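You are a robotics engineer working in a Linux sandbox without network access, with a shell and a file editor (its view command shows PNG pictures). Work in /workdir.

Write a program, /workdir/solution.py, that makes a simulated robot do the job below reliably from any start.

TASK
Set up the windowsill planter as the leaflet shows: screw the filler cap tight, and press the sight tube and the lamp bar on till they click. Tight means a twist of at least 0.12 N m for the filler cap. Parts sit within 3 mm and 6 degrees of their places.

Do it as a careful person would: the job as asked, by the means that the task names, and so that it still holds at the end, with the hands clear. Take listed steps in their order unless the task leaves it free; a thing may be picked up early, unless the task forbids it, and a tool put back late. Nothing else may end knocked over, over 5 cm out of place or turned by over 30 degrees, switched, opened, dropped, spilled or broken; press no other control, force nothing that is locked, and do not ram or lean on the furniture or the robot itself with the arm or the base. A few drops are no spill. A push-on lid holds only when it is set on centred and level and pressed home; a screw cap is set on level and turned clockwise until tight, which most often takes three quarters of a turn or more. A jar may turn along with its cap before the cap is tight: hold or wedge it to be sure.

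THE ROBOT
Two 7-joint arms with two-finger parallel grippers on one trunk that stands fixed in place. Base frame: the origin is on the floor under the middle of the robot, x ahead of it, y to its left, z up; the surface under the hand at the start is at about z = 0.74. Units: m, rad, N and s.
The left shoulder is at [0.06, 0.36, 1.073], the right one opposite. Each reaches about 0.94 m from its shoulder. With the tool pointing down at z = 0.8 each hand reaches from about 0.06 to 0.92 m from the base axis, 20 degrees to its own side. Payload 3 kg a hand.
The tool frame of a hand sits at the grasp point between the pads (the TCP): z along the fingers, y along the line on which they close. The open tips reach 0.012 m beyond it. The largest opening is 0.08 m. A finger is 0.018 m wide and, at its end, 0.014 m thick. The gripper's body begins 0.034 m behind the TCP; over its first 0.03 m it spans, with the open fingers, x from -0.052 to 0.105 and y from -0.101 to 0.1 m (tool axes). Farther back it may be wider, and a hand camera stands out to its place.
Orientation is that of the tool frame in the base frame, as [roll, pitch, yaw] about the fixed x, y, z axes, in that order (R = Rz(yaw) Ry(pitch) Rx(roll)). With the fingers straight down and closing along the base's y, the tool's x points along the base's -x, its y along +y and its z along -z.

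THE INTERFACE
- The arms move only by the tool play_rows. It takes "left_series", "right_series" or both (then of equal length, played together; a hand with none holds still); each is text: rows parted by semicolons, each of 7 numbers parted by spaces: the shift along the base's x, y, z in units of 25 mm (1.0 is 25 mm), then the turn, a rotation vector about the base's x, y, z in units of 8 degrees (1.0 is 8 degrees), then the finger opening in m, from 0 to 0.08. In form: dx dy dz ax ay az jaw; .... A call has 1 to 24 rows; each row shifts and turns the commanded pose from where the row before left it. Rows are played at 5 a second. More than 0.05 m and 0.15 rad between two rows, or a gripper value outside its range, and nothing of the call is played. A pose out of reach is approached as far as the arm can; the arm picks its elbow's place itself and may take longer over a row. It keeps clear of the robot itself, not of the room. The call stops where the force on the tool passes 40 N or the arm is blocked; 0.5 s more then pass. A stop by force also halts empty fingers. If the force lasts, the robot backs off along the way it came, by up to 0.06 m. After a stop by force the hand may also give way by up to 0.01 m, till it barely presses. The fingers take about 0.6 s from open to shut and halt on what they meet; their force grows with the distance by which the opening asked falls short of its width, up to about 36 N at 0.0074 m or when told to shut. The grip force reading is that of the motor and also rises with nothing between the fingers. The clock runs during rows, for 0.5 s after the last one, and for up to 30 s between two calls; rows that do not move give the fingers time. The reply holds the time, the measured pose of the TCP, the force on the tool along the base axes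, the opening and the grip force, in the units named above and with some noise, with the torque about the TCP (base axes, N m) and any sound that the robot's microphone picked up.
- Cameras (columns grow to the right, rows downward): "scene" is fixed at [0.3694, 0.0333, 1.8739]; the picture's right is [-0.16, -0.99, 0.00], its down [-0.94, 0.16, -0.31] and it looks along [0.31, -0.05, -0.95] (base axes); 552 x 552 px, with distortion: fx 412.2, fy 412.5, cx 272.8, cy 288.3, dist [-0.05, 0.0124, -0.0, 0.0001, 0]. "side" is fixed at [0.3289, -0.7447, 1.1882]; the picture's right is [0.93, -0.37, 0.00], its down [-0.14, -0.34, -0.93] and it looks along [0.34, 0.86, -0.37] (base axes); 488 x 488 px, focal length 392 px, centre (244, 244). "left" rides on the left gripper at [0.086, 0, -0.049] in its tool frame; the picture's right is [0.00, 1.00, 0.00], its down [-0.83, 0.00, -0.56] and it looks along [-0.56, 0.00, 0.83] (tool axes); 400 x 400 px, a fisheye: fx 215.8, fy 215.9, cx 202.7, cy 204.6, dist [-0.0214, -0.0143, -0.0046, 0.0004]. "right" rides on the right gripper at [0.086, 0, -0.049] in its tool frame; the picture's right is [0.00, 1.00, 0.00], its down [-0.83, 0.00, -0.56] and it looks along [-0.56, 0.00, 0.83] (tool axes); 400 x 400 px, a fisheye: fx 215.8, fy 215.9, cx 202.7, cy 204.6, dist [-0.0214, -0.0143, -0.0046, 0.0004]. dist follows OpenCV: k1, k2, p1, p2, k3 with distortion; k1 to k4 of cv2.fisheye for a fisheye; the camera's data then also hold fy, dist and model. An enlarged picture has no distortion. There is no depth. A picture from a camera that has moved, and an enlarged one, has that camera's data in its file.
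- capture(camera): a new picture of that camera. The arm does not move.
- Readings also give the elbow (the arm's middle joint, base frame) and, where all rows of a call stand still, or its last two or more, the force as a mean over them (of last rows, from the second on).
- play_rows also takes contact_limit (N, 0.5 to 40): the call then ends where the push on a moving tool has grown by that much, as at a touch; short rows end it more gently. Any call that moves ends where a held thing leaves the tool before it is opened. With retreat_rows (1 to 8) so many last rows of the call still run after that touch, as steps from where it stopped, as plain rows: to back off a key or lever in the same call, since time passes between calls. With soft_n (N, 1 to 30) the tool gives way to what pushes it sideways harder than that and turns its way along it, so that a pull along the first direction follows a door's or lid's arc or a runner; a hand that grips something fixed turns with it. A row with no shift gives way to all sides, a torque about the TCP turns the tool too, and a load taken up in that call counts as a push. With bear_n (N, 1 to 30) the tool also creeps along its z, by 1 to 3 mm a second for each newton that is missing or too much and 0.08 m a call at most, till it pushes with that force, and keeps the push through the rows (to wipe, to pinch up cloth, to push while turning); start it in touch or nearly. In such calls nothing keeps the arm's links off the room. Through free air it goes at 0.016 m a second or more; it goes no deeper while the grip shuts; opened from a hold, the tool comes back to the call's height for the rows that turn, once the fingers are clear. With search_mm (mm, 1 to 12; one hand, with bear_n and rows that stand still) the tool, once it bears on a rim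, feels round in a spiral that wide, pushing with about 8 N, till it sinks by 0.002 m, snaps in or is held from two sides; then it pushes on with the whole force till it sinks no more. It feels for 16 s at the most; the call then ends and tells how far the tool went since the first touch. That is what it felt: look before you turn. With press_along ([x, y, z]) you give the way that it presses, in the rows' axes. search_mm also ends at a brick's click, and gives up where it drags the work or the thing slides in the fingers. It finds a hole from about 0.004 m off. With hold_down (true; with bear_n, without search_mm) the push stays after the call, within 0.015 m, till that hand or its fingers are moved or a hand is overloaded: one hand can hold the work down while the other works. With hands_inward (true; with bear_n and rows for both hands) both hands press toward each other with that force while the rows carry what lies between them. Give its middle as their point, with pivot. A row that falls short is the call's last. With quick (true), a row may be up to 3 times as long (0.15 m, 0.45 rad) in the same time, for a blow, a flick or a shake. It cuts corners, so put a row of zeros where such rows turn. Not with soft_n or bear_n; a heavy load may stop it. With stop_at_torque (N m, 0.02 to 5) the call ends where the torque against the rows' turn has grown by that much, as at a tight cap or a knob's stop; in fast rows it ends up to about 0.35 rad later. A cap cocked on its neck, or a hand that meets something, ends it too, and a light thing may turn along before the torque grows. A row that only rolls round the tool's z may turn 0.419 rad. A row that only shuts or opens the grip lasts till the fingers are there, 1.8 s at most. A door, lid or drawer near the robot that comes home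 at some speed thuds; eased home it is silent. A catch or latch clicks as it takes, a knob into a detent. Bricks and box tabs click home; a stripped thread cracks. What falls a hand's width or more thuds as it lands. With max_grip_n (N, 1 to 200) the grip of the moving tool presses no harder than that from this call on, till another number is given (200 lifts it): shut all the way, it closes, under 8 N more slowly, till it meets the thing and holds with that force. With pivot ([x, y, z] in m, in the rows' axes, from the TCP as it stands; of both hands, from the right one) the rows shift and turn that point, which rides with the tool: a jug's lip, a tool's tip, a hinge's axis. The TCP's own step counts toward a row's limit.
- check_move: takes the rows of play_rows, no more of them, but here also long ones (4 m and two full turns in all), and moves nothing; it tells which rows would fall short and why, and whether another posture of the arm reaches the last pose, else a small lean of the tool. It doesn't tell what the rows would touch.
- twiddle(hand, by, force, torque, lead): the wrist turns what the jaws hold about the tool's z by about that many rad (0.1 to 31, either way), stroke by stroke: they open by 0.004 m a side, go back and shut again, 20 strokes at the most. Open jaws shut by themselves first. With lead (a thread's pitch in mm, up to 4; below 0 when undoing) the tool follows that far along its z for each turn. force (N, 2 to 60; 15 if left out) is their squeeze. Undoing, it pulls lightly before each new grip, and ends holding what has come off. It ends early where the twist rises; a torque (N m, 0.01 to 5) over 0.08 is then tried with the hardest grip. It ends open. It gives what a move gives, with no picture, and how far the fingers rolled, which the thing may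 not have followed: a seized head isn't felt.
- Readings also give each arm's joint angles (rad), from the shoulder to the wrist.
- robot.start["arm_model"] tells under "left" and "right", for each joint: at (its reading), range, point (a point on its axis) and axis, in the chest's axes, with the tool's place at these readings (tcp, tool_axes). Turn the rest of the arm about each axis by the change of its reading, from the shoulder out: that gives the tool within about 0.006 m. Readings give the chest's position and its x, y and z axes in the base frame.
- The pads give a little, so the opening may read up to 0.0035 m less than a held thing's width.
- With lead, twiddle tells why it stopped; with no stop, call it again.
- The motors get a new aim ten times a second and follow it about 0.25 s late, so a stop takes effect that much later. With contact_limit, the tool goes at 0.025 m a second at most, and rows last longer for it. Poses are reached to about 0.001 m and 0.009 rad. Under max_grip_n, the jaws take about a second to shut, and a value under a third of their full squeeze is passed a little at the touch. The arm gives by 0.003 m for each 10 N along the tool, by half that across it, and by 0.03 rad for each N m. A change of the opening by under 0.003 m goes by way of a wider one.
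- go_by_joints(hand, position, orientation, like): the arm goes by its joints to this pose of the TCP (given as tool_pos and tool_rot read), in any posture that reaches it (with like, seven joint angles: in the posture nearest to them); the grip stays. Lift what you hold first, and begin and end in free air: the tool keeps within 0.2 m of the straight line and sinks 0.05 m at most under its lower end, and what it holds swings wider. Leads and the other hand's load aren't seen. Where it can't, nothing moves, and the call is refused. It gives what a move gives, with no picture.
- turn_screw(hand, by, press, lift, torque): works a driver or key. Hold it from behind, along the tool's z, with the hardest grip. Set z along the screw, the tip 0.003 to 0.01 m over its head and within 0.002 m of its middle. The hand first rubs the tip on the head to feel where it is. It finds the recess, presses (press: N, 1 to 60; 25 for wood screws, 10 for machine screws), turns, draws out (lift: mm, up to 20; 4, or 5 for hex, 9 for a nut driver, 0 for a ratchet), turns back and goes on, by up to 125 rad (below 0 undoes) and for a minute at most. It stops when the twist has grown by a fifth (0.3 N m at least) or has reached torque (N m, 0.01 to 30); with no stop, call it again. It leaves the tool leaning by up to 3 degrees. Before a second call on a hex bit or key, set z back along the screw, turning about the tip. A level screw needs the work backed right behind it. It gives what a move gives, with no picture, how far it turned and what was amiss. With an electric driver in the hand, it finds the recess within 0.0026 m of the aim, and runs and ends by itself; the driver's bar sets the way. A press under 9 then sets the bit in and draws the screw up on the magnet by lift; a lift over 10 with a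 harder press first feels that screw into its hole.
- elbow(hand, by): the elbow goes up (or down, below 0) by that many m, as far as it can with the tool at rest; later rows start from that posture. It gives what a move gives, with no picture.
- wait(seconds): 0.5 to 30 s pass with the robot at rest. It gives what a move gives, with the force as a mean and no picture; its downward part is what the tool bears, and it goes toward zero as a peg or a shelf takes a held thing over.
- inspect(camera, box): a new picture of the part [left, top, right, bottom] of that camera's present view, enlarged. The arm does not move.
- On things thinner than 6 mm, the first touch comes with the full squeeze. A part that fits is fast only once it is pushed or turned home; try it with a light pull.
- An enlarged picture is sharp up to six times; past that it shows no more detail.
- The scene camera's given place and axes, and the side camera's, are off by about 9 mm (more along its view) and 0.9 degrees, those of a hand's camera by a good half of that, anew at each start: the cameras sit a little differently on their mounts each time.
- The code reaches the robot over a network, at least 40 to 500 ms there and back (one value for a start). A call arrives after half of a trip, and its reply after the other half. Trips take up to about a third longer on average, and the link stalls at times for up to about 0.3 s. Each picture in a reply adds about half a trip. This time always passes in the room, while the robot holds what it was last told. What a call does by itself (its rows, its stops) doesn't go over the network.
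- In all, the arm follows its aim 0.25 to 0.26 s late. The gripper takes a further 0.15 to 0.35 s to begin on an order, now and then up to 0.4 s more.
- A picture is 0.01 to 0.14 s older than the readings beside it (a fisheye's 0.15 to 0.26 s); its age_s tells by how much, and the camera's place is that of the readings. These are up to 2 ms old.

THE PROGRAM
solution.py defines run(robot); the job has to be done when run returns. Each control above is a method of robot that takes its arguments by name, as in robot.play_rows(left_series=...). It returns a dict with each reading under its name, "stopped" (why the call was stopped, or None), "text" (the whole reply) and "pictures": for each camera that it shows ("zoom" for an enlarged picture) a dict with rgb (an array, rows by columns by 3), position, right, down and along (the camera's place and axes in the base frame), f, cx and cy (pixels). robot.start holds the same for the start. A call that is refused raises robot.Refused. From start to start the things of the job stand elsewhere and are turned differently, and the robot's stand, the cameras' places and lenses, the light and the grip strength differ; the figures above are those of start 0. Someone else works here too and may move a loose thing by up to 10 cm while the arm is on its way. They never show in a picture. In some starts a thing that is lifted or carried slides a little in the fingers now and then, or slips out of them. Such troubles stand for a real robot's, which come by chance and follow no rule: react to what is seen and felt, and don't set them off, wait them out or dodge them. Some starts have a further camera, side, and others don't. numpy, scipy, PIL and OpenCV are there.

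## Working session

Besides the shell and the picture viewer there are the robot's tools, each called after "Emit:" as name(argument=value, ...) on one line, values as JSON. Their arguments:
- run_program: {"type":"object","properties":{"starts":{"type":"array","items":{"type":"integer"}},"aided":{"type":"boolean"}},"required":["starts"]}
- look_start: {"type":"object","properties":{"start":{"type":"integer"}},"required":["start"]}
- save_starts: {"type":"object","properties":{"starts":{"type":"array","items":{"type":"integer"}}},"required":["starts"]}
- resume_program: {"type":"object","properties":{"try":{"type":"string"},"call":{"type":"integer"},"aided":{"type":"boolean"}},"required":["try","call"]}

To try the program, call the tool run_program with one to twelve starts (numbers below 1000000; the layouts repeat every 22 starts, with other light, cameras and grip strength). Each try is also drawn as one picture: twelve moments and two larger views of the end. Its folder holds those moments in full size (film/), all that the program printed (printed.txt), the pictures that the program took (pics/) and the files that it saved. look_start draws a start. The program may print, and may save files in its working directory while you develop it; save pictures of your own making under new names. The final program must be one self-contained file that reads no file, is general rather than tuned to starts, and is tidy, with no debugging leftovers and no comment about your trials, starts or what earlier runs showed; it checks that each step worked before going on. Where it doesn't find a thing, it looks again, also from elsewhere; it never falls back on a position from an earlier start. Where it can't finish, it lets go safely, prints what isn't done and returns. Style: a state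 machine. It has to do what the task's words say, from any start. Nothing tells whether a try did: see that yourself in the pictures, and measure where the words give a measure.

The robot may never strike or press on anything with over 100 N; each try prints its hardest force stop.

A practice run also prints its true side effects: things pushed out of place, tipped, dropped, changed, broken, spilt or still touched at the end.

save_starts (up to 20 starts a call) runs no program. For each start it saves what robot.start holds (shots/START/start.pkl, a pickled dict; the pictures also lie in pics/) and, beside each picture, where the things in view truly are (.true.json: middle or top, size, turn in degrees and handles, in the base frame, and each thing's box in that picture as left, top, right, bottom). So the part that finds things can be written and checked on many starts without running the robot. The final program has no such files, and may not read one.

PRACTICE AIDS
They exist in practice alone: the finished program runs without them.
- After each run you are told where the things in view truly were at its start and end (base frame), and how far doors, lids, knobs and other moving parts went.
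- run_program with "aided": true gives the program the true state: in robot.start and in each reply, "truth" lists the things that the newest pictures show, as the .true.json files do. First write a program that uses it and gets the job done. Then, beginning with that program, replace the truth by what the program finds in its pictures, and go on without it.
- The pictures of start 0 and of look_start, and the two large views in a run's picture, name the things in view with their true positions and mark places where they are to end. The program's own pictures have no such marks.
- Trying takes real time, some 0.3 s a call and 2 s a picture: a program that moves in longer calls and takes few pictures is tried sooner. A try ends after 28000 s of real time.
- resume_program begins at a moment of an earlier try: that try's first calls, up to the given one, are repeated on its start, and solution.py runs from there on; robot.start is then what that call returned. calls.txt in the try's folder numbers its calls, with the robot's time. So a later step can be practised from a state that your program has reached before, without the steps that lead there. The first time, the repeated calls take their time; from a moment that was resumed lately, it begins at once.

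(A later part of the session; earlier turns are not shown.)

Emit:
run_program(starts=[66,67,68,69,72,74,76,78,79,80,82,83], aided=true)

```text
start 66: the program ran to its end; ended at 929 s after 498 calls; force stops 0; side effects: none; picture: runs/025_start66/film.png
truly, at the start (base frame, m): planter tank middle [0.725, 0.138, 0.77], turned -94.0 degrees; level float middle [0.505, 0.265, 0.78], turned -18.0 degrees; planter deck middle [0.724, 0.552, 0.756], turned 0.0 degrees; net pot middle [0.499, 0.052, 0.761], turned 93.0 degrees; seedling middle [0.588, 0.044, 0.774], turned -146.0 degrees; seedling dome middle [0.617, -0.097, 0.776], turned -90.0 degrees; net pot middle [0.601, 0.273, 0.761], turned 10.0 degrees; seedling middle [0.838, 0.076, 0.774], turned 98.0 degrees; seedling dome middle [0.731, -0.112, 0.776], turned 16.0 degrees; net pot middle [0.852, 0.44, 0.765], turned -151.0 degrees; seedling middle [0.487, -0.198, 0.774], turned 33.0 degrees; seedling dome middle [0.944, -0.181, 0.772], turned -31.0 degrees; lamp post middle [0.837, -0.22, 0.845], turned -90.0 degrees; sight tube middle [0.717, 0.452, 0.769], turned 141.0 degrees; filler cap middle [0.85, 0.278, 0.748], turned 71.0 degrees; lamp bar middle [0.712, -0.246, 0.753], turned 0.0 degrees
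truly, at the end (base frame, m): planter tank middle [0.726, 0.138, 0.77], turned -93.0 degrees; level float middle [0.713, 0.262, 0.785], turned -102.0 degrees; planter deck middle [0.715, 0.138, 0.807], turned -93.0 degrees; net pot middle [0.711, 0.208, 0.794], turned 40.0 degrees; seedling middle [0.702, 0.072, 0.81], turned -169.0 degrees; seedling dome middle [0.712, 0.208, 0.837], turned -63.0 degrees; net pot middle [0.707, 0.14, 0.794], turned -4.0 degrees; seedling middle [0.707, 0.138, 0.81], turned -94.0 degrees; seedling dome middle [0.707, 0.139, 0.837], turned 23.0 degrees; net pot middle [0.703, 0.07, 0.794], turned -84.0 degrees; seedling middle [0.712, 0.209, 0.81], turned 10.0 degrees; seedling dome middle [0.703, 0.071, 0.837], turned 58.0 degrees; lamp post middle [0.784, 0.134, 0.847], turned -3.0 degrees; sight tube middle [0.714, 0.263, 0.83], turned 129.0 degrees; filler cap middle [0.7, 0.015, 0.813], turned -176.0 degrees; lamp bar middle [0.739, 0.137, 0.943], turned -93.0 degrees
The planter is set up.

start 67: the program ran to its end; ended at 997 s after 562 calls; force stops 0; side effects: none; picture: runs/025_start67/film.png
truly, at the start (base frame, m): planter tank middle [0.664, 0.136, 0.77], turned -92.0 degrees; level float middle [0.482, 0.288, 0.78], turned 41.0 degrees; planter deck middle [0.667, 0.513, 0.756], turned 0.0 degrees; net pot middle [0.679, 0.349, 0.765], turned -6.0 degrees; seedling middle [0.515, -0.008, 0.774], turned 87.0 degrees; seedling dome middle [0.362, -0.034, 0.772], turned -158.0 degrees; net pot middle [0.77, 0.391, 0.765], turned 67.0 degrees; seedling middle [0.634, -0.138, 0.778], turned 125.0 degrees; seedling dome middle [0.793, -0.014, 0.772], turned 35.0 degrees; net pot middle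 [0.787, 0.191, 0.761], turned 119.0 degrees; seedling middle [0.812, -0.297, 0.778], turned -77.0 degrees; seedling dome middle [0.452, 0.002, 0.772], turned 91.0 degrees; lamp post middle [0.787, -0.22, 0.845], turned -90.0 degrees; sight tube middle [0.522, 0.081, 0.765], turned 10.0 degrees; filler cap middle [0.46, 0.166, 0.748], turned -110.0 degrees; lamp bar middle [0.662, -0.246, 0.753], turned 0.0 degrees
truly, at the end (base frame, m): planter tank middle [0.666, 0.134, 0.77], turned -92.0 degrees; level float middle [0.649, 0.259, 0.785], turned -40.0 degrees; planter deck middle [0.654, 0.135, 0.807], turned -92.0 degrees; net pot middle [0.645, 0.065, 0.794], turned -8.0 degrees; seedling middle [0.646, 0.135, 0.81], turned 105.0 degrees; seedling dome middle [0.647, 0.135, 0.837], turned -170.0 degrees; net pot middle [0.649, 0.205, 0.794], turned -25.0 degrees; seedling middle [0.65, 0.205, 0.81], turned 93.0 degrees; seedling dome middle [0.645, 0.065, 0.837], turned 33.0 degrees; net pot middle [0.647, 0.135, 0.794], turned 106.0 degrees; seedling middle [0.645, 0.065, 0.81], turned -9.0 degrees; seedling dome middle [0.649, 0.204, 0.837], turned 119.0 degrees; lamp post middle [0.723, 0.133, 0.847], turned -92.0 degrees; sight tube middle [0.65, 0.259, 0.83], turned 37.0 degrees; filler cap middle [0.642, 0.011, 0.813], turned -102.0 degrees; lamp bar middle [0.678, 0.134, 0.943], turned -92.0 degrees
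The planter is set up.

start 68: the program ran to its end; ended at 788 s after 254 calls; force stops 0; side effects: none; picture: runs/025_start68/film.png
truly, at the start (base frame, m): planter tank middle [0.657, 0.085, 0.77], turned -90.0 degrees; level float middle [0.511, 0.165, 0.78], turned -166.0 degrees; planter deck middle [0.667, 0.463, 0.756], turned 0.0 degrees; net pot middle [0.412, 0.264, 0.761], turned 159.0 degrees; seedling middle [0.424, -0.091, 0.774], turned -166.0 degrees; seedling dome middle [0.459, -0.254, 0.772], turned 83.0 degrees; net pot middle [0.627, 0.319, 0.765], turned 167.0 degrees; seedling middle [0.417, -0.188, 0.774], turned 175.0 degrees; seedling dome middle [0.662, -0.147, 0.776], turned -90.0 degrees; net pot middle [0.781, 0.151, 0.761], turned 107.0 degrees; seedling middle [0.813, -0.162, 0.778], turned -92.0 degrees; seedling dome middle [0.788, 0.057, 0.772], turned -141.0 degrees; lamp post middle [0.787, -0.27, 0.845], turned -90.0 degrees; sight tube middle [0.51, 0.04, 0.765], turned 82.0 degrees; filler cap middle [0.556, 0.336, 0.752], turned -148.0 degrees; lamp bar middle [0.662, -0.296, 0.753], turned 0.0 degrees
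truly, at the end (base frame, m): planter tank middle [0.66, 0.086, 0.77], turned -89.0 degrees; level float middle [0.639, 0.21, 0.785], turned 124.0 degrees; planter deck middle [0.648, 0.086, 0.807], turned -89.0 degrees; net pot middle [0.412, 0.264, 0.761], turned 159.0 degrees; seedling middle [0.424, -0.091, 0.774], turned -166.0 degrees; seedling dome middle [0.459, -0.254, 0.772], turned 83.0 degrees; net pot middle [0.627, 0.319, 0.765], turned 167.0 degrees; seedling middle [0.417, -0.188, 0.774], turned 175.0 degrees; seedling dome middle [0.662, -0.147, 0.776], turned -90.0 degrees; net pot middle [0.781, 0.151, 0.761], turned 107.0 degrees; seedling middle [0.813, -0.162, 0.778], turned -92.0 degrees; seedling dome middle [0.788, 0.057, 0.772], turned -141.0 degrees; lamp post middle [0.787, -0.27, 0.845], turned -90.0 degrees; sight tube middle [0.51, 0.04, 0.765], turned 82.0 degrees; filler cap middle [0.556, 0.336, 0.752], turned -148.0 degrees; lamp bar middle [0.662, -0.296, 0.753], turned 0.0 degrees
Setback: the deck has left the fingers
Setback: stopped in row 9 (left hand): the force on the tool changed by as much as was asked; the commanded pose now lies on the row's line, as far along as the tool got
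Setback: stopped in row 7 (left hand): the held thing left the tool; the commanded pose is now the measured one
Setback: no hand can get at the deck
Setback: no hand can get at the deck
Setback: no hand can get at the deck
Setback: no hand can get at the deck
Setback: no hand can get at the deck
Setback: no hand can get at the deck
Setback: no hand can get at the deck
Setback: no hand can get at the deck
Setback: no hand can get at the deck
Setback: no hand can get at the deck
Setback: no hand can get at the deck
Setback: no hand can get at the deck
Not done: seat the deck, seat the cap, seat the tube, seat the pot, seat the pot, seat the pot, seat the seedling, seat the seedling, seat the seedling, seat the dome, seat the dome, seat the dome, seat the post, seat the bar, tighten the cap

start 69: the program ran to its end; ended at 1398 s after 920 calls; force stops 0; side effects: none; picture: runs/025_start69/film.png
truly, at the start (base frame, m): planter tank middle [0.659, 0.047, 0.77], turned -89.0 degrees; level float middle [0.507, 0.184, 0.78], turned -93.0 degrees; planter deck middle [0.648, 0.441, 0.756], turned 3.0 degrees; net pot middle [0.59, 0.278, 0.765], turned -105.0 degrees; seedling middle [0.574, -0.176, 0.778], turned 169.0 degrees; seedling dome middle [0.791, 0.011, 0.772], turned 80.0 degrees; net pot middle [0.806, 0.088, 0.761], turned -91.0 degrees; seedling middle [0.34, -0.224, 0.774], turned 72.0 degrees; seedling dome middle [0.495, -0.03, 0.772], turned -108.0 degrees; net pot middle [0.732, 0.309, 0.765], turned 97.0 degrees; seedling middle [0.487, -0.142, 0.774], turned 52.0 degrees; seedling dome middle [0.784, -0.074, 0.772], turned 156.0 degrees; lamp post middle [0.787, -0.32, 0.845], turned -90.0 degrees; sight tube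 middle [0.463, 0.138, 0.765], turned 91.0 degrees; filler cap middle [0.787, 0.19, 0.748], turned -112.0 degrees; lamp bar middle [0.662, -0.346, 0.753], turned 0.0 degrees
truly, at the end (base frame, m): planter tank middle [0.659, 0.044, 0.77], turned -88.0 degrees; level float middle [0.635, 0.168, 0.785], turned -51.0 degrees; planter deck middle [0.646, 0.044, 0.807], turned -89.0 degrees; net pot middle [0.59, 0.278, 0.765], turned -105.0 degrees; seedling middle [0.574, -0.176, 0.778], turned 169.0 degrees; seedling dome middle [0.791, 0.011, 0.772], turned 80.0 degrees; net pot middle [0.806, 0.088, 0.761], turned -91.0 degrees; seedling middle [0.34, -0.224, 0.774], turned 72.0 degrees; seedling dome middle [0.495, -0.03, 0.772], turned -108.0 degrees; net pot middle [0.732, 0.309, 0.765], turned 97.0 degrees; seedling middle [0.487, -0.142, 0.774], turned 52.0 degrees; seedling dome middle [0.784, -0.074, 0.772], turned 156.0 degrees; lamp post middle [0.787, -0.32, 0.845], turned -90.0 degrees; sight tube middle [0.459, 0.116, 0.755], turned 166.0 degrees; filler cap middle [0.641, -0.08, 0.813], turned -106.0 degrees; lamp bar middle [0.662, -0.346, 0.753], turned 0.0 degrees
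Setback: the tube has left the fingers
Setback: the tube is not where it was
Setback: the tube is not where it was
Setback: the tube is not where it was
Setback: no tube is to be seen
Setback: no tube is to be seen
Setback: no tube is to be seen
Setback: no tube is to be seen
Setback: no tube is to be seen
Setback: no tube is to be seen
Setback: no tube is to be seen
Setback: no tube is to be seen
Setback: no tube is to be seen
Setback: no tube is to be seen
Setback: no tube is to be seen
Not done: seat the tube, seat the pot, seat the pot, seat the pot, seat the seedling, seat the seedling, seat the seedling, seat the dome, seat the dome, seat the dome, seat the post, seat the bar

start 72: the program ran to its end; ended at 1474 s after 1176 calls; force stops 0; side effects: none; picture: runs/025_start72/film.png
truly, at the start (base frame, m): planter tank middle [0.707, 0.085, 0.77], turned -90.0 degrees; level float middle [0.72, 0.298, 0.784], turned 173.0 degrees; planter deck middle [0.717, 0.463, 0.756], turned 0.0 degrees; net pot middle [0.526, 0.207, 0.761], turned -146.0 degrees; seedling middle [0.548, 0.029, 0.774], turned -93.0 degrees; seedling dome middle [0.837, -0.06, 0.772], turned -178.0 degrees; net pot middle [0.568, 0.112, 0.761], turned 99.0 degrees; seedling middle [0.484, -0.033, 0.774], turned 1.0 degrees; seedling dome middle [0.572, -0.154, 0.776], turned 57.0 degrees; net pot middle [0.836, 0.097, 0.761], turned 150.0 degrees; seedling middle [0.857, 0.013, 0.774], turned 33.0 degrees; seedling dome middle [0.772, -0.202, 0.776], turned 68.0 degrees; lamp post middle [0.811, -0.298, 0.845], turned -94.0 degrees; sight tube middle [0.821, 0.178, 0.765], turned -76.0 degrees; filler cap middle [0.768, 0.355, 0.752], turned -73.0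 degrees; lamp bar middle [0.684, -0.315, 0.753], turned -4.0 degrees
truly, at the end (base frame, m): planter tank middle [0.712, 0.083, 0.77], turned -89.0 degrees; level float middle [0.69, 0.207, 0.785], turned 94.0 degrees; planter deck middle [0.7, 0.083, 0.807], turned -89.0 degrees; net pot middle [0.694, 0.012, 0.794], turned -112.0 degrees; seedling middle [0.693, 0.081, 0.81], turned -113.0 degrees; seedling dome middle [0.691, 0.082, 0.837], turned 114.0 degrees; net pot middle [0.691, 0.154, 0.794], turned 10.0 degrees; seedling middle [0.69, 0.153, 0.81], turned -28.0 degrees; seedling dome middle [0.694, 0.012, 0.837], turned 65.0 degrees; net pot middle [0.692, 0.082, 0.794], turned -49.0 degrees; seedling middle [0.692, 0.012, 0.81], turned 136.0 degrees; seedling dome middle [0.691, 0.154, 0.837], turned 109.0 degrees; lamp post middle [0.914, -0.306, 0.763], turned -94.0 degrees; sight tube middle [0.69, 0.207, 0.83], turned -75.0 degrees; filler cap middle [0.694, -0.041, 0.813], turned -96.0 degrees; lamp bar middle [0.684, -0.315, 0.753], turned -4.0 degrees
Setback: the pot is not where it was
Setback: stopped in row 3 (right hand): the force on the tool changed by as much as was asked; the commanded pose now lies on the row's line, as far along as the tool got
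Setback: the post is not where it was
Setback: no post is to be seen
Setback: no post is to be seen
Setback: no post is to be seen
Setback: no post is to be seen
Setback: no post is to be seen
Setback: no post is to be seen
Setback: no post is to be seen
Setback: no post is to be seen
Setback: no post is to be seen
Setback: no post is to be seen
Setback: no post is to be seen
Setback: no post is to be seen
Not done: seat the post, seat the bar

start 74: the program ran to its end; ended at 511 s after 186 calls; force stops 0; side effects: none; picture: runs/025_start74/film.png
truly, at the start (base frame, m): planter tank middle [0.657, 0.135, 0.77], turned -90.0 degrees; level float middle [0.673, 0.437, 0.784], turned 13.0 degrees; planter deck middle [0.655, 0.533, 0.756], turned 1.0 degrees; net pot middle [0.786, 0.271, 0.761], turned -171.0 degrees; seedling middle [0.419, -0.01, 0.774], turned -33.0 degrees; seedling dome middle [0.796, 0.047, 0.772], turned 87.0 degrees; net pot middle [0.489, 0.15, 0.761], turned 116.0 degrees; seedling middle [0.534, 0.018, 0.774], turned -164.0 degrees; seedling dome middle [0.392, -0.152, 0.772], turned -157.0 degrees; net pot middle [0.59, 0.384, 0.765], turned 13.0 degrees; seedling middle [0.85, -0.196, 0.774], turned 48.0 degrees; seedling dome middle [0.795, -0.099, 0.776], turned 167.0 degrees; lamp post middle [0.787, -0.22, 0.845], turned -90.0 degrees; sight tube middle [0.804, 0.117, 0.765], turned -67.0 degrees; filler cap middle [0.473, 0.295, 0.748], turned -15.0 degrees; lamp bar middle [0.662, -0.246, 0.753], turned 0.0 degrees
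truly, at the end (base frame, m): planter tank middle [0.657, 0.135, 0.77], turned -90.0 degrees; level float middle [0.637, 0.258, 0.785], turned -86.0 degrees; planter deck middle [0.445, 0.139, 0.772], turned -95.0 degrees; net pot middle [0.786, 0.271, 0.761], turned -171.0 degrees; seedling middle [0.436, -0.066, 0.774], turned -82.0 degrees; seedling dome middle [0.796, 0.047, 0.772], turned 87.0 degrees; net pot middle [0.504, 0.154, 0.761], turned 108.0 degrees; seedling middle [0.534, 0.018, 0.774], turned -164.0 degrees; seedling dome middle [0.392, -0.152, 0.772], turned -157.0 degrees; net pot middle [0.59, 0.384, 0.765], turned 13.0 degrees; seedling middle [0.85, -0.196, 0.774], turned 48.0 degrees; seedling dome middle [0.795, -0.099, 0.776], turned 167.0 degrees; lamp post middle [0.787, -0.22, 0.845], turned -90.0 degrees; sight tube middle [0.804, 0.117, 0.765], turned -67.0 degrees; filler cap middle [0.473, 0.295, 0.748], turned -15.0 degrees; lamp bar middle [0.662, -0.246, 0.753], turned 0.0 degrees
Setback: stopped in row 24 (left hand): the held thing left the tool; the commanded pose is now the measured one
Setback: there is less room round the deck than there seemed to be
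Setback: no hand can get at the deck
Setback: there is less room round the deck than there seemed to be
Setback: no hand can get at the deck
Setback: there is less room round the deck than there seemed to be
Setback: no hand can get at the deck
Setback: there is less room round the deck than there seemed to be
Setback: no hand can get at the deck
Setback: there is less room round the deck than there seemed to be
Setback: no hand can get at the deck
Setback: the deck is not where it was
Setback: there is less room round the deck than there seemed to be
Setback: no hand can get at the deck
Setback: there is less room round the deck than there seemed to be
Not done: seat the deck, seat the cap, seat the tube, seat the pot, seat the pot, seat the pot, seat the seedling, seat the seedling, seat the seedling, seat the dome, seat the dome, seat the dome, seat the post, seat the bar, tighten the cap

start 76: the program ran to its end; ended at 2080 s after 1231 calls; force stops 0; side effects: none; picture: runs/025_start76/film.png
truly, at the start (base frame, m): planter tank middle [0.657, 0.035, 0.77], turned -90.0 degrees; level float middle [0.456, 0.217, 0.78], turned 55.0 degrees; planter deck middle [0.667, 0.413, 0.756], turned 0.0 degrees; net pot middle [0.484, 0.14, 0.761], turned -156.0 degrees; seedling middle [0.518, -0.093, 0.774], turned 131.0 degrees; seedling dome middle [0.424, -0.033, 0.772], turned 163.0 degrees; net pot middle [0.779, 0.124, 0.761], turned 76.0 degrees; seedling middle [0.806, -0.234, 0.778], turned -115.0 degrees; seedling dome middle [0.442, -0.256, 0.772], turned 49.0 degrees; net pot middle [0.784, 0.256, 0.765], turned -56.0 degrees; seedling middle [0.768, -0.005, 0.774], turned -134.0 degrees; seedling dome middle [0.788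, -0.108, 0.772], turned -165.0 degrees; lamp post middle [0.787, -0.32, 0.845], turned -90.0 degrees; sight tube middle [0.492, 0.064, 0.765], turned 132.0 degrees; filler cap middle [0.548, 0.312, 0.752], turned 51.0 degrees; lamp bar middle [0.662, -0.346, 0.753], turned 0.0 degrees
truly, at the end (base frame, m): planter tank middle [0.658, 0.034, 0.77], turned -90.0 degrees; level float middle [0.637, 0.159, 0.785], turned 85.0 degrees; planter deck middle [0.646, 0.034, 0.807], turned -90.0 degrees; net pot middle [0.639, 0.034, 0.794], turned -145.0 degrees; seedling middle [0.64, 0.105, 0.81], turned 171.0 degrees; seedling dome middle [0.638, -0.035, 0.837], turned 153.0 degrees; net pot middle [0.639, 0.104, 0.794], turned -64.0 degrees; seedling middle [0.638, 0.033, 0.81], turned -125.0 degrees; seedling dome middle [0.639, 0.105, 0.837], turned 69.0 degrees; net pot middle [0.639, -0.036, 0.794], turned -116.0 degrees; seedling middle [0.638, -0.036, 0.81], turned 116.0 degrees; seedling dome middle [0.639, 0.033, 0.837], turned -155.0 degrees; lamp post middle [0.715, 0.034, 0.847], turned -90.0 degrees; sight tube middle [0.638, 0.158, 0.83], turned 143.0 degrees; filler cap middle [0.639, -0.09, 0.813], turned 27.0 degrees; lamp bar middle [0.67, 0.034, 0.943], turned -90.0 degrees
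Setback: the bar is not where it was
Setback: the bar is not seen in its seat
Setback: no bar is to be seen
Setback: no bar is to be seen
Setback: no bar is to be seen
Setback: no bar is to be seen
Setback: no bar is to be seen
Setback: no bar is to be seen
Setback: no bar is to be seen
Setback: no bar is to be seen
Setback: no bar is to be seen
Setback: no bar is to be seen
Setback: no bar is to be seen
Setback: no bar is to be seen
Setback: no bar is to be seen
Not done: seat the bar

start 78: the program ran to its end; ended at 1066 s after 578 calls; force stops 0; side effects: none; picture: runs/025_start78/film.png
truly, at the start (base frame, m): planter tank middle [0.707, -0.015, 0.77], turned -90.0 degrees; level float middle [0.569, 0.024, 0.78], turned 116.0 degrees; planter deck middle [0.717, 0.363, 0.756], turned 0.0 degrees; net pot middle [0.507, 0.038, 0.761], turned 79.0 degrees; seedling middle [0.489, -0.289, 0.774], turned 51.0 degrees; seedling dome middle [0.571, -0.164, 0.772], turned 21.0 degrees; net pot middle [0.841, 0.081, 0.761], turned 131.0 degrees; seedling middle [0.444, -0.366, 0.774], turned 163.0 degrees; seedling dome middle [0.543, -0.067, 0.772], turned -143.0 degrees; net pot middle [0.693, 0.245, 0.765], turned 164.0 degrees; seedling middle [0.656, -0.313, 0.778], turned -177.0 degrees; seedling dome middle [0.829, -0.143, 0.772], turned 77.0 degrees; lamp post middle [0.837, -0.37, 0.845], turned -90.0 degrees; sight tube middle [0.6, 0.131, 0.765], turned -40.0 degrees; filler cap middle [0.478, 0.194, 0.748], turned -58.0 degrees; lamp bar middle [0.712, -0.396, 0.753], turned 0.0 degrees
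truly, at the end (base frame, m): planter tank middle [0.71, -0.017, 0.77], turned -90.0 degrees; level float middle [0.688, 0.107, 0.785], turned 167.0 degrees; planter deck middle [0.697, -0.017, 0.807], turned -90.0 degrees; net pot middle [0.69, -0.016, 0.794], turned 59.0 degrees; seedling middle [0.691, 0.054, 0.81], turned 111.0 degrees; seedling dome middle [0.689, -0.088, 0.837], turned 22.0 degrees; net pot middle [0.689, -0.086, 0.794], turned -159.0 degrees; seedling middle [0.69, -0.017, 0.81], turned -164.0 degrees; seedling dome middle [0.689, 0.052, 0.837], turned -140.0 degrees; net pot middle [0.69, 0.053, 0.794], turned 83.0 degrees; seedling middle [0.69, -0.086, 0.81], turned -137.0 degrees; seedling dome middle [0.69, -0.017, 0.837], turned -48.0 degrees; lamp post middle [0.767, -0.017, 0.847], turned -90.0 degrees; sight tube middle [0.689, 0.107, 0.83], turned -11.0 degrees; filler cap middle [0.689, -0.141, 0.813], turned -79.0 degrees; lamp bar middle [0.722, -0.016, 0.943], turned -91.0 degrees
Setback: the bar does not go in
The planter is set up.

start 79: the program ran to its end; ended at 1458 s after 626 calls; force stops 0; side effects: none; picture: runs/025_start79/film.png
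truly, at the start (base frame, m): planter tank middle [0.657, 0.035, 0.77], turned -90.0 degrees; level float middle [0.52, 0.076, 0.78], turned -25.0 degrees; planter deck middle [0.667, 0.413, 0.756], turned 0.0 degrees; net pot middle [0.485, 0.169, 0.761], turned 63.0 degrees; seedling middle [0.524, -0.224, 0.778], turned -157.0 degrees; seedling dome middle [0.429, -0.235, 0.772], turned 102.0 degrees; net pot middle [0.557, 0.276, 0.765], turned -24.0 degrees; seedling middle [0.669, -0.178, 0.778], turned 34.0 degrees; seedling dome middle [0.527, -0.096, 0.772], turned -128.0 degrees; net pot middle [0.737, 0.308, 0.765], turned -99.0 degrees; seedling middle [0.588, -0.194, 0.778], turned 121.0 degrees; seedling dome middle [0.785, -0.196, 0.776], turned -159.0 degrees; lamp post middle [0.787, -0.32, 0.845], turned -90.0 degrees; sight tube middle [0.775, 0.031, 0.765], turned 179.0 degrees; filler cap middle [0.798, 0.117, 0.748], turned -36.0 degrees; lamp bar middle [0.662, -0.346, 0.753], turned 0.0 degrees
truly, at the end (base frame, m): planter tank middle [0.658, 0.036, 0.77], turned -90.0 degrees; level float middle [0.637, 0.16, 0.785], turned 15.0 degrees; planter deck middle [0.646, 0.037, 0.807], turned -90.0 degrees; net pot middle [0.639, 0.036, 0.794], turned 64.0 degrees; seedling middle [0.638, -0.033, 0.81], turned -126.0 degrees; seedling dome middle [0.64, 0.037, 0.837], turned 111.0 degrees; net pot middle [0.638, -0.033, 0.794], turned -84.0 degrees; seedling middle [0.637, 0.105, 0.81], turned 43.0 degrees; seedling dome middle [0.636, 0.107, 0.837], turned -119.0 degrees; net pot middle [0.637, 0.106, 0.794], turned -180.0 degrees; seedling middle [0.638, 0.035, 0.81], turned 102.0 degrees; seedling dome middle [0.638, -0.033, 0.837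], turned -149.0 degrees; lamp post middle [0.715, 0.036, 0.847], turned -90.0 degrees; sight tube middle [0.638, 0.161, 0.83], turned -40.0 degrees; filler cap middle [0.638, -0.087, 0.813], turned 80.0 degrees; lamp bar middle [0.67, 0.036, 0.943], turned -91.0 degrees
Setback: the pictures of the tank do not agree
Setback: the pictures of the tank do not agree
Setback: the pictures of the tank do not agree
Setback: the pictures of the tank do not agree
Setback: the bar is not where it was
The planter is set up.

start 80: the program ran to its end; ended at 1083 s after 464 calls; force stops 0; side effects: none; picture: runs/025_start80/film.png
truly, at the start (base frame, m): planter tank middle [0.757, 0.035, 0.77], turned -90.0 degrees; level float middle [0.565, -0.003, 0.78], turned -108.0 degrees; planter deck middle [0.758, 0.421, 0.756], turned 0.0 degrees; net pot middle [0.638, 0.032, 0.761], turned 86.0 degrees; seedling middle [0.639, -0.031, 0.774], turned -116.0 degrees; seedling dome middle [0.884, -0.025, 0.772], turned -111.0 degrees; net pot middle [0.568, 0.18, 0.761], turned -63.0 degrees; seedling middle [0.582, -0.094, 0.774], turned 54.0 degrees; seedling dome middle [0.502, -0.173, 0.772], turned 165.0 degrees; net pot middle [0.687, 0.266, 0.765], turned -27.0 degrees; seedling middle [0.645, -0.105, 0.774], turned 24.0 degrees; seedling dome middle [0.768, -0.226, 0.776], turned -117.0 degrees; lamp post middle [0.887, -0.32, 0.845], turned -90.0 degrees; sight tube middle [0.482, 0.203, 0.765], turned -147.0 degrees; filler cap middle [0.863, 0.179, 0.748], turned 86.0 degrees; lamp bar middle [0.762, -0.346, 0.753], turned 0.0 degrees
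truly, at the end (base frame, m): planter tank middle [0.741, 0.033, 0.77], turned -91.0 degrees; level float middle [0.722, 0.157, 0.785], turned -161.0 degrees; planter deck middle [0.729, 0.034, 0.807], turned -91.0 degrees; net pot middle [0.72, -0.038, 0.794], turned 165.0 degrees; seedling middle [0.721, 0.034, 0.81], turned -136.0 degrees; seedling dome middle [0.72, -0.036, 0.837], turned 169.0 degrees; net pot middle [0.721, 0.034, 0.794], turned -64.0 degrees; seedling middle [0.722, 0.103, 0.81], turned 26.0 degrees; seedling dome middle [0.721, 0.033, 0.837], turned -177.0 degrees; net pot middle [0.721, 0.104, 0.794], turned -99.0 degrees; seedling middle [0.72, -0.039, 0.81], turned -37.0 degrees; seedling dome middle [0.721, 0.103, 0.837], turned 73.0 degrees; lamp post middle [0.798, 0.033, 0.847], turned -91.0 degrees; sight tube middle [0.722, 0.158, 0.83], turned -147.0 degrees; filler cap middle [0.719, -0.09, 0.813], turned 92.0 degrees; lamp bar middle [0.753, 0.033, 0.943], turned -91.0 degrees
The planter is set up.

start 82: the program ran to its end; ended at 951 s after 480 calls; force stops 0; side effects: none; picture: runs/025_start82/film.png
truly, at the start (base frame, m): planter tank middle [0.657, 0.035, 0.77], turned -90.0 degrees; level float middle [0.582, 0.516, 0.78], turned 106.0 degrees; planter deck middle [0.655, 0.393, 0.756], turned -1.0 degrees; net pot middle [0.563, 0.297, 0.765], turned 79.0 degrees; seedling middle [0.413, -0.238, 0.774], turned 139.0 degrees; seedling dome middle [0.792, -0.22, 0.776], turned 93.0 degrees; net pot middle [0.656, 0.29, 0.765], turned -91.0 degrees; seedling middle [0.378, -0.151, 0.774], turned 159.0 degrees; seedling dome middle [0.475, -0.016, 0.772], turned -148.0 degrees;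 net pot middle [0.924, 0.298, 0.761], turned -180.0 degrees; seedling middle [0.788, -0.051, 0.774], turned -100.0 degrees; seedling dome middle [0.644, -0.221, 0.776], turned -10.0 degrees; lamp post middle [0.787, -0.32, 0.845], turned -90.0 degrees; sight tube middle [0.785, 0.049, 0.765], turned -83.0 degrees; filler cap middle [0.487, 0.092, 0.748], turned -88.0 degrees; lamp bar middle [0.662, -0.346, 0.753], turned 0.0 degrees
truly, at the end (base frame, m): planter tank middle [0.661, 0.034, 0.77], turned -89.0 degrees; level float middle [0.64, 0.157, 0.785], turned -3.0 degrees; planter deck middle [0.649, 0.033, 0.807], turned -89.0 degrees; net pot middle [0.641, 0.103, 0.794], turned -1.0 degrees; seedling middle [0.643, 0.033, 0.81], turned 180.0 degrees; seedling dome middle [0.641, 0.103, 0.837], turned 104.0 degrees; net pot middle [0.642, 0.033, 0.794], turned -100.0 degrees; seedling middle [0.641, 0.102, 0.81], turned 149.0 degrees; seedling dome middle [0.641, 0.033, 0.837], turned -158.0 degrees; net pot middle [0.642, -0.037, 0.794], turned -10.0 degrees; seedling middle [0.642, -0.035, 0.81], turned 161.0 degrees; seedling dome middle [0.641, -0.037, 0.837], turned 1.0 degrees; lamp post middle [0.719, 0.035, 0.847], turned -89.0 degrees; sight tube middle [0.64, 0.157, 0.83], turned -72.0 degrees; filler cap middle [0.643, -0.091, 0.813], turned -151.0 degrees; lamp bar middle [0.673, 0.035, 0.943], turned -90.0 degrees
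The planter is set up.

start 83: the program ran to its end; ended at 993 s after 542 calls; force stops 0; side effects: none; picture: runs/025_start83/film.png
truly, at the start (base frame, m): planter tank middle [0.714, 0.05, 0.77], turned -87.0 degrees; level float middle [0.863, 0.289, 0.784], turned 99.0 degrees; planter deck middle [0.717, 0.413, 0.756], turned 0.0 degrees; net pot middle [0.491, 0.103, 0.761], turned -29.0 degrees; seedling middle [0.566, -0.36, 0.778], turned 114.0 degrees; seedling dome middle [0.598, -0.234, 0.776], turned 45.0 degrees; net pot middle [0.572, 0.143, 0.761], turned -32.0 degrees; seedling middle [0.498, -0.282, 0.774], turned -3.0 degrees; seedling dome middle [0.512, -0.049, 0.772], turned -122.0 degrees; net pot middle [0.805, 0.31, 0.765], turned -90.0 degrees; seedling middle [0.847, 0.144, 0.774], turned -180.0 degrees; seedling dome middle [0.928, -0.272, 0.772], turned -48.0 degrees; lamp post middle [0.837, -0.32, 0.845], turned -90.0 degrees; sight tube middle [0.688, 0.316, 0.769], turned -7.0 degrees; filler cap middle [0.835, 0.075, 0.748], turned 2.0 degrees; lamp bar middle [0.712, -0.346, 0.753], turned 0.0 degrees
truly, at the end (base frame, m): planter tank middle [0.702, 0.045, 0.77], turned -87.0 degrees; level float middle [0.676, 0.169, 0.785], turned -169.0 degrees; planter deck middle [0.69, 0.044, 0.807], turned -87.0 degrees; net pot middle [0.685, -0.025, 0.794], turned -66.0 degrees; seedling middle [0.679, 0.113, 0.81], turned -172.0 degrees; seedling dome middle [0.68, 0.113, 0.837], turned 68.0 degrees; net pot middle [0.679, 0.114, 0.794], turned -120.0 degrees; seedling middle [0.682, 0.043, 0.81], turned 29.0 degrees; seedling dome middle [0.682, 0.045, 0.837], turned -119.0 degrees; net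 pot middle [0.681, 0.044, 0.794], turned -97.0 degrees; seedling middle [0.686, -0.026, 0.81], turned 133.0 degrees; seedling dome middle [0.686, -0.024, 0.837], turned 45.0 degrees; lamp post middle [0.76, 0.048, 0.847], turned 93.0 degrees; sight tube middle [0.676, 0.168, 0.83], turned -14.0 degrees; filler cap middle [0.687, -0.08, 0.813], turned 91.0 degrees; lamp bar middle [0.715, 0.046, 0.943], turned -87.0 degrees
The planter is set up.
```

```bash
cd /workdir; ls; wc -l dev/*.py; cat build.sh; ls runs | tail -15
```

```text
__pycache__
build.sh
dev
pics
runs
shots
solution.py
start0
tmp
   112 dev/a_head.py
   120 dev/b_shapes.py
   243 dev/b_view.py
    58 dev/base0.py
   176 dev/c_find.py
   213 dev/d_arm.py
   266 dev/e_plan.py
   620 dev/f_job.py
    41 dev/t_common.py
   103 dev/t_trace.py
    83 dev/vis0.py
  2035 total
#!/bin/bash
# build.sh [trace] [extra files]
cd /workdir
cat dev/a_head.py dev/b_shapes.py dev/b_view.py dev/c_find.py dev/d_arm.py dev/e_plan.py dev/f_job.py > tmp/final.py
if [ "$1" = trace ]; then shift; cat tmp/final.py "$@" dev/t_trace.py > solution.py; else cp tmp/final.py solution.py; fi
python3 -m py_compile solution.py && python3 -m pyflakes tmp/final.py 2>/dev/null; wc -l solution.py
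024_start61
024_start64
024_start65
025_start66
025_start67
025_start68
025_start69
025_start72
025_start74
025_start76
025_start78
025_start79
025_start80
025_start82
025_start83
```

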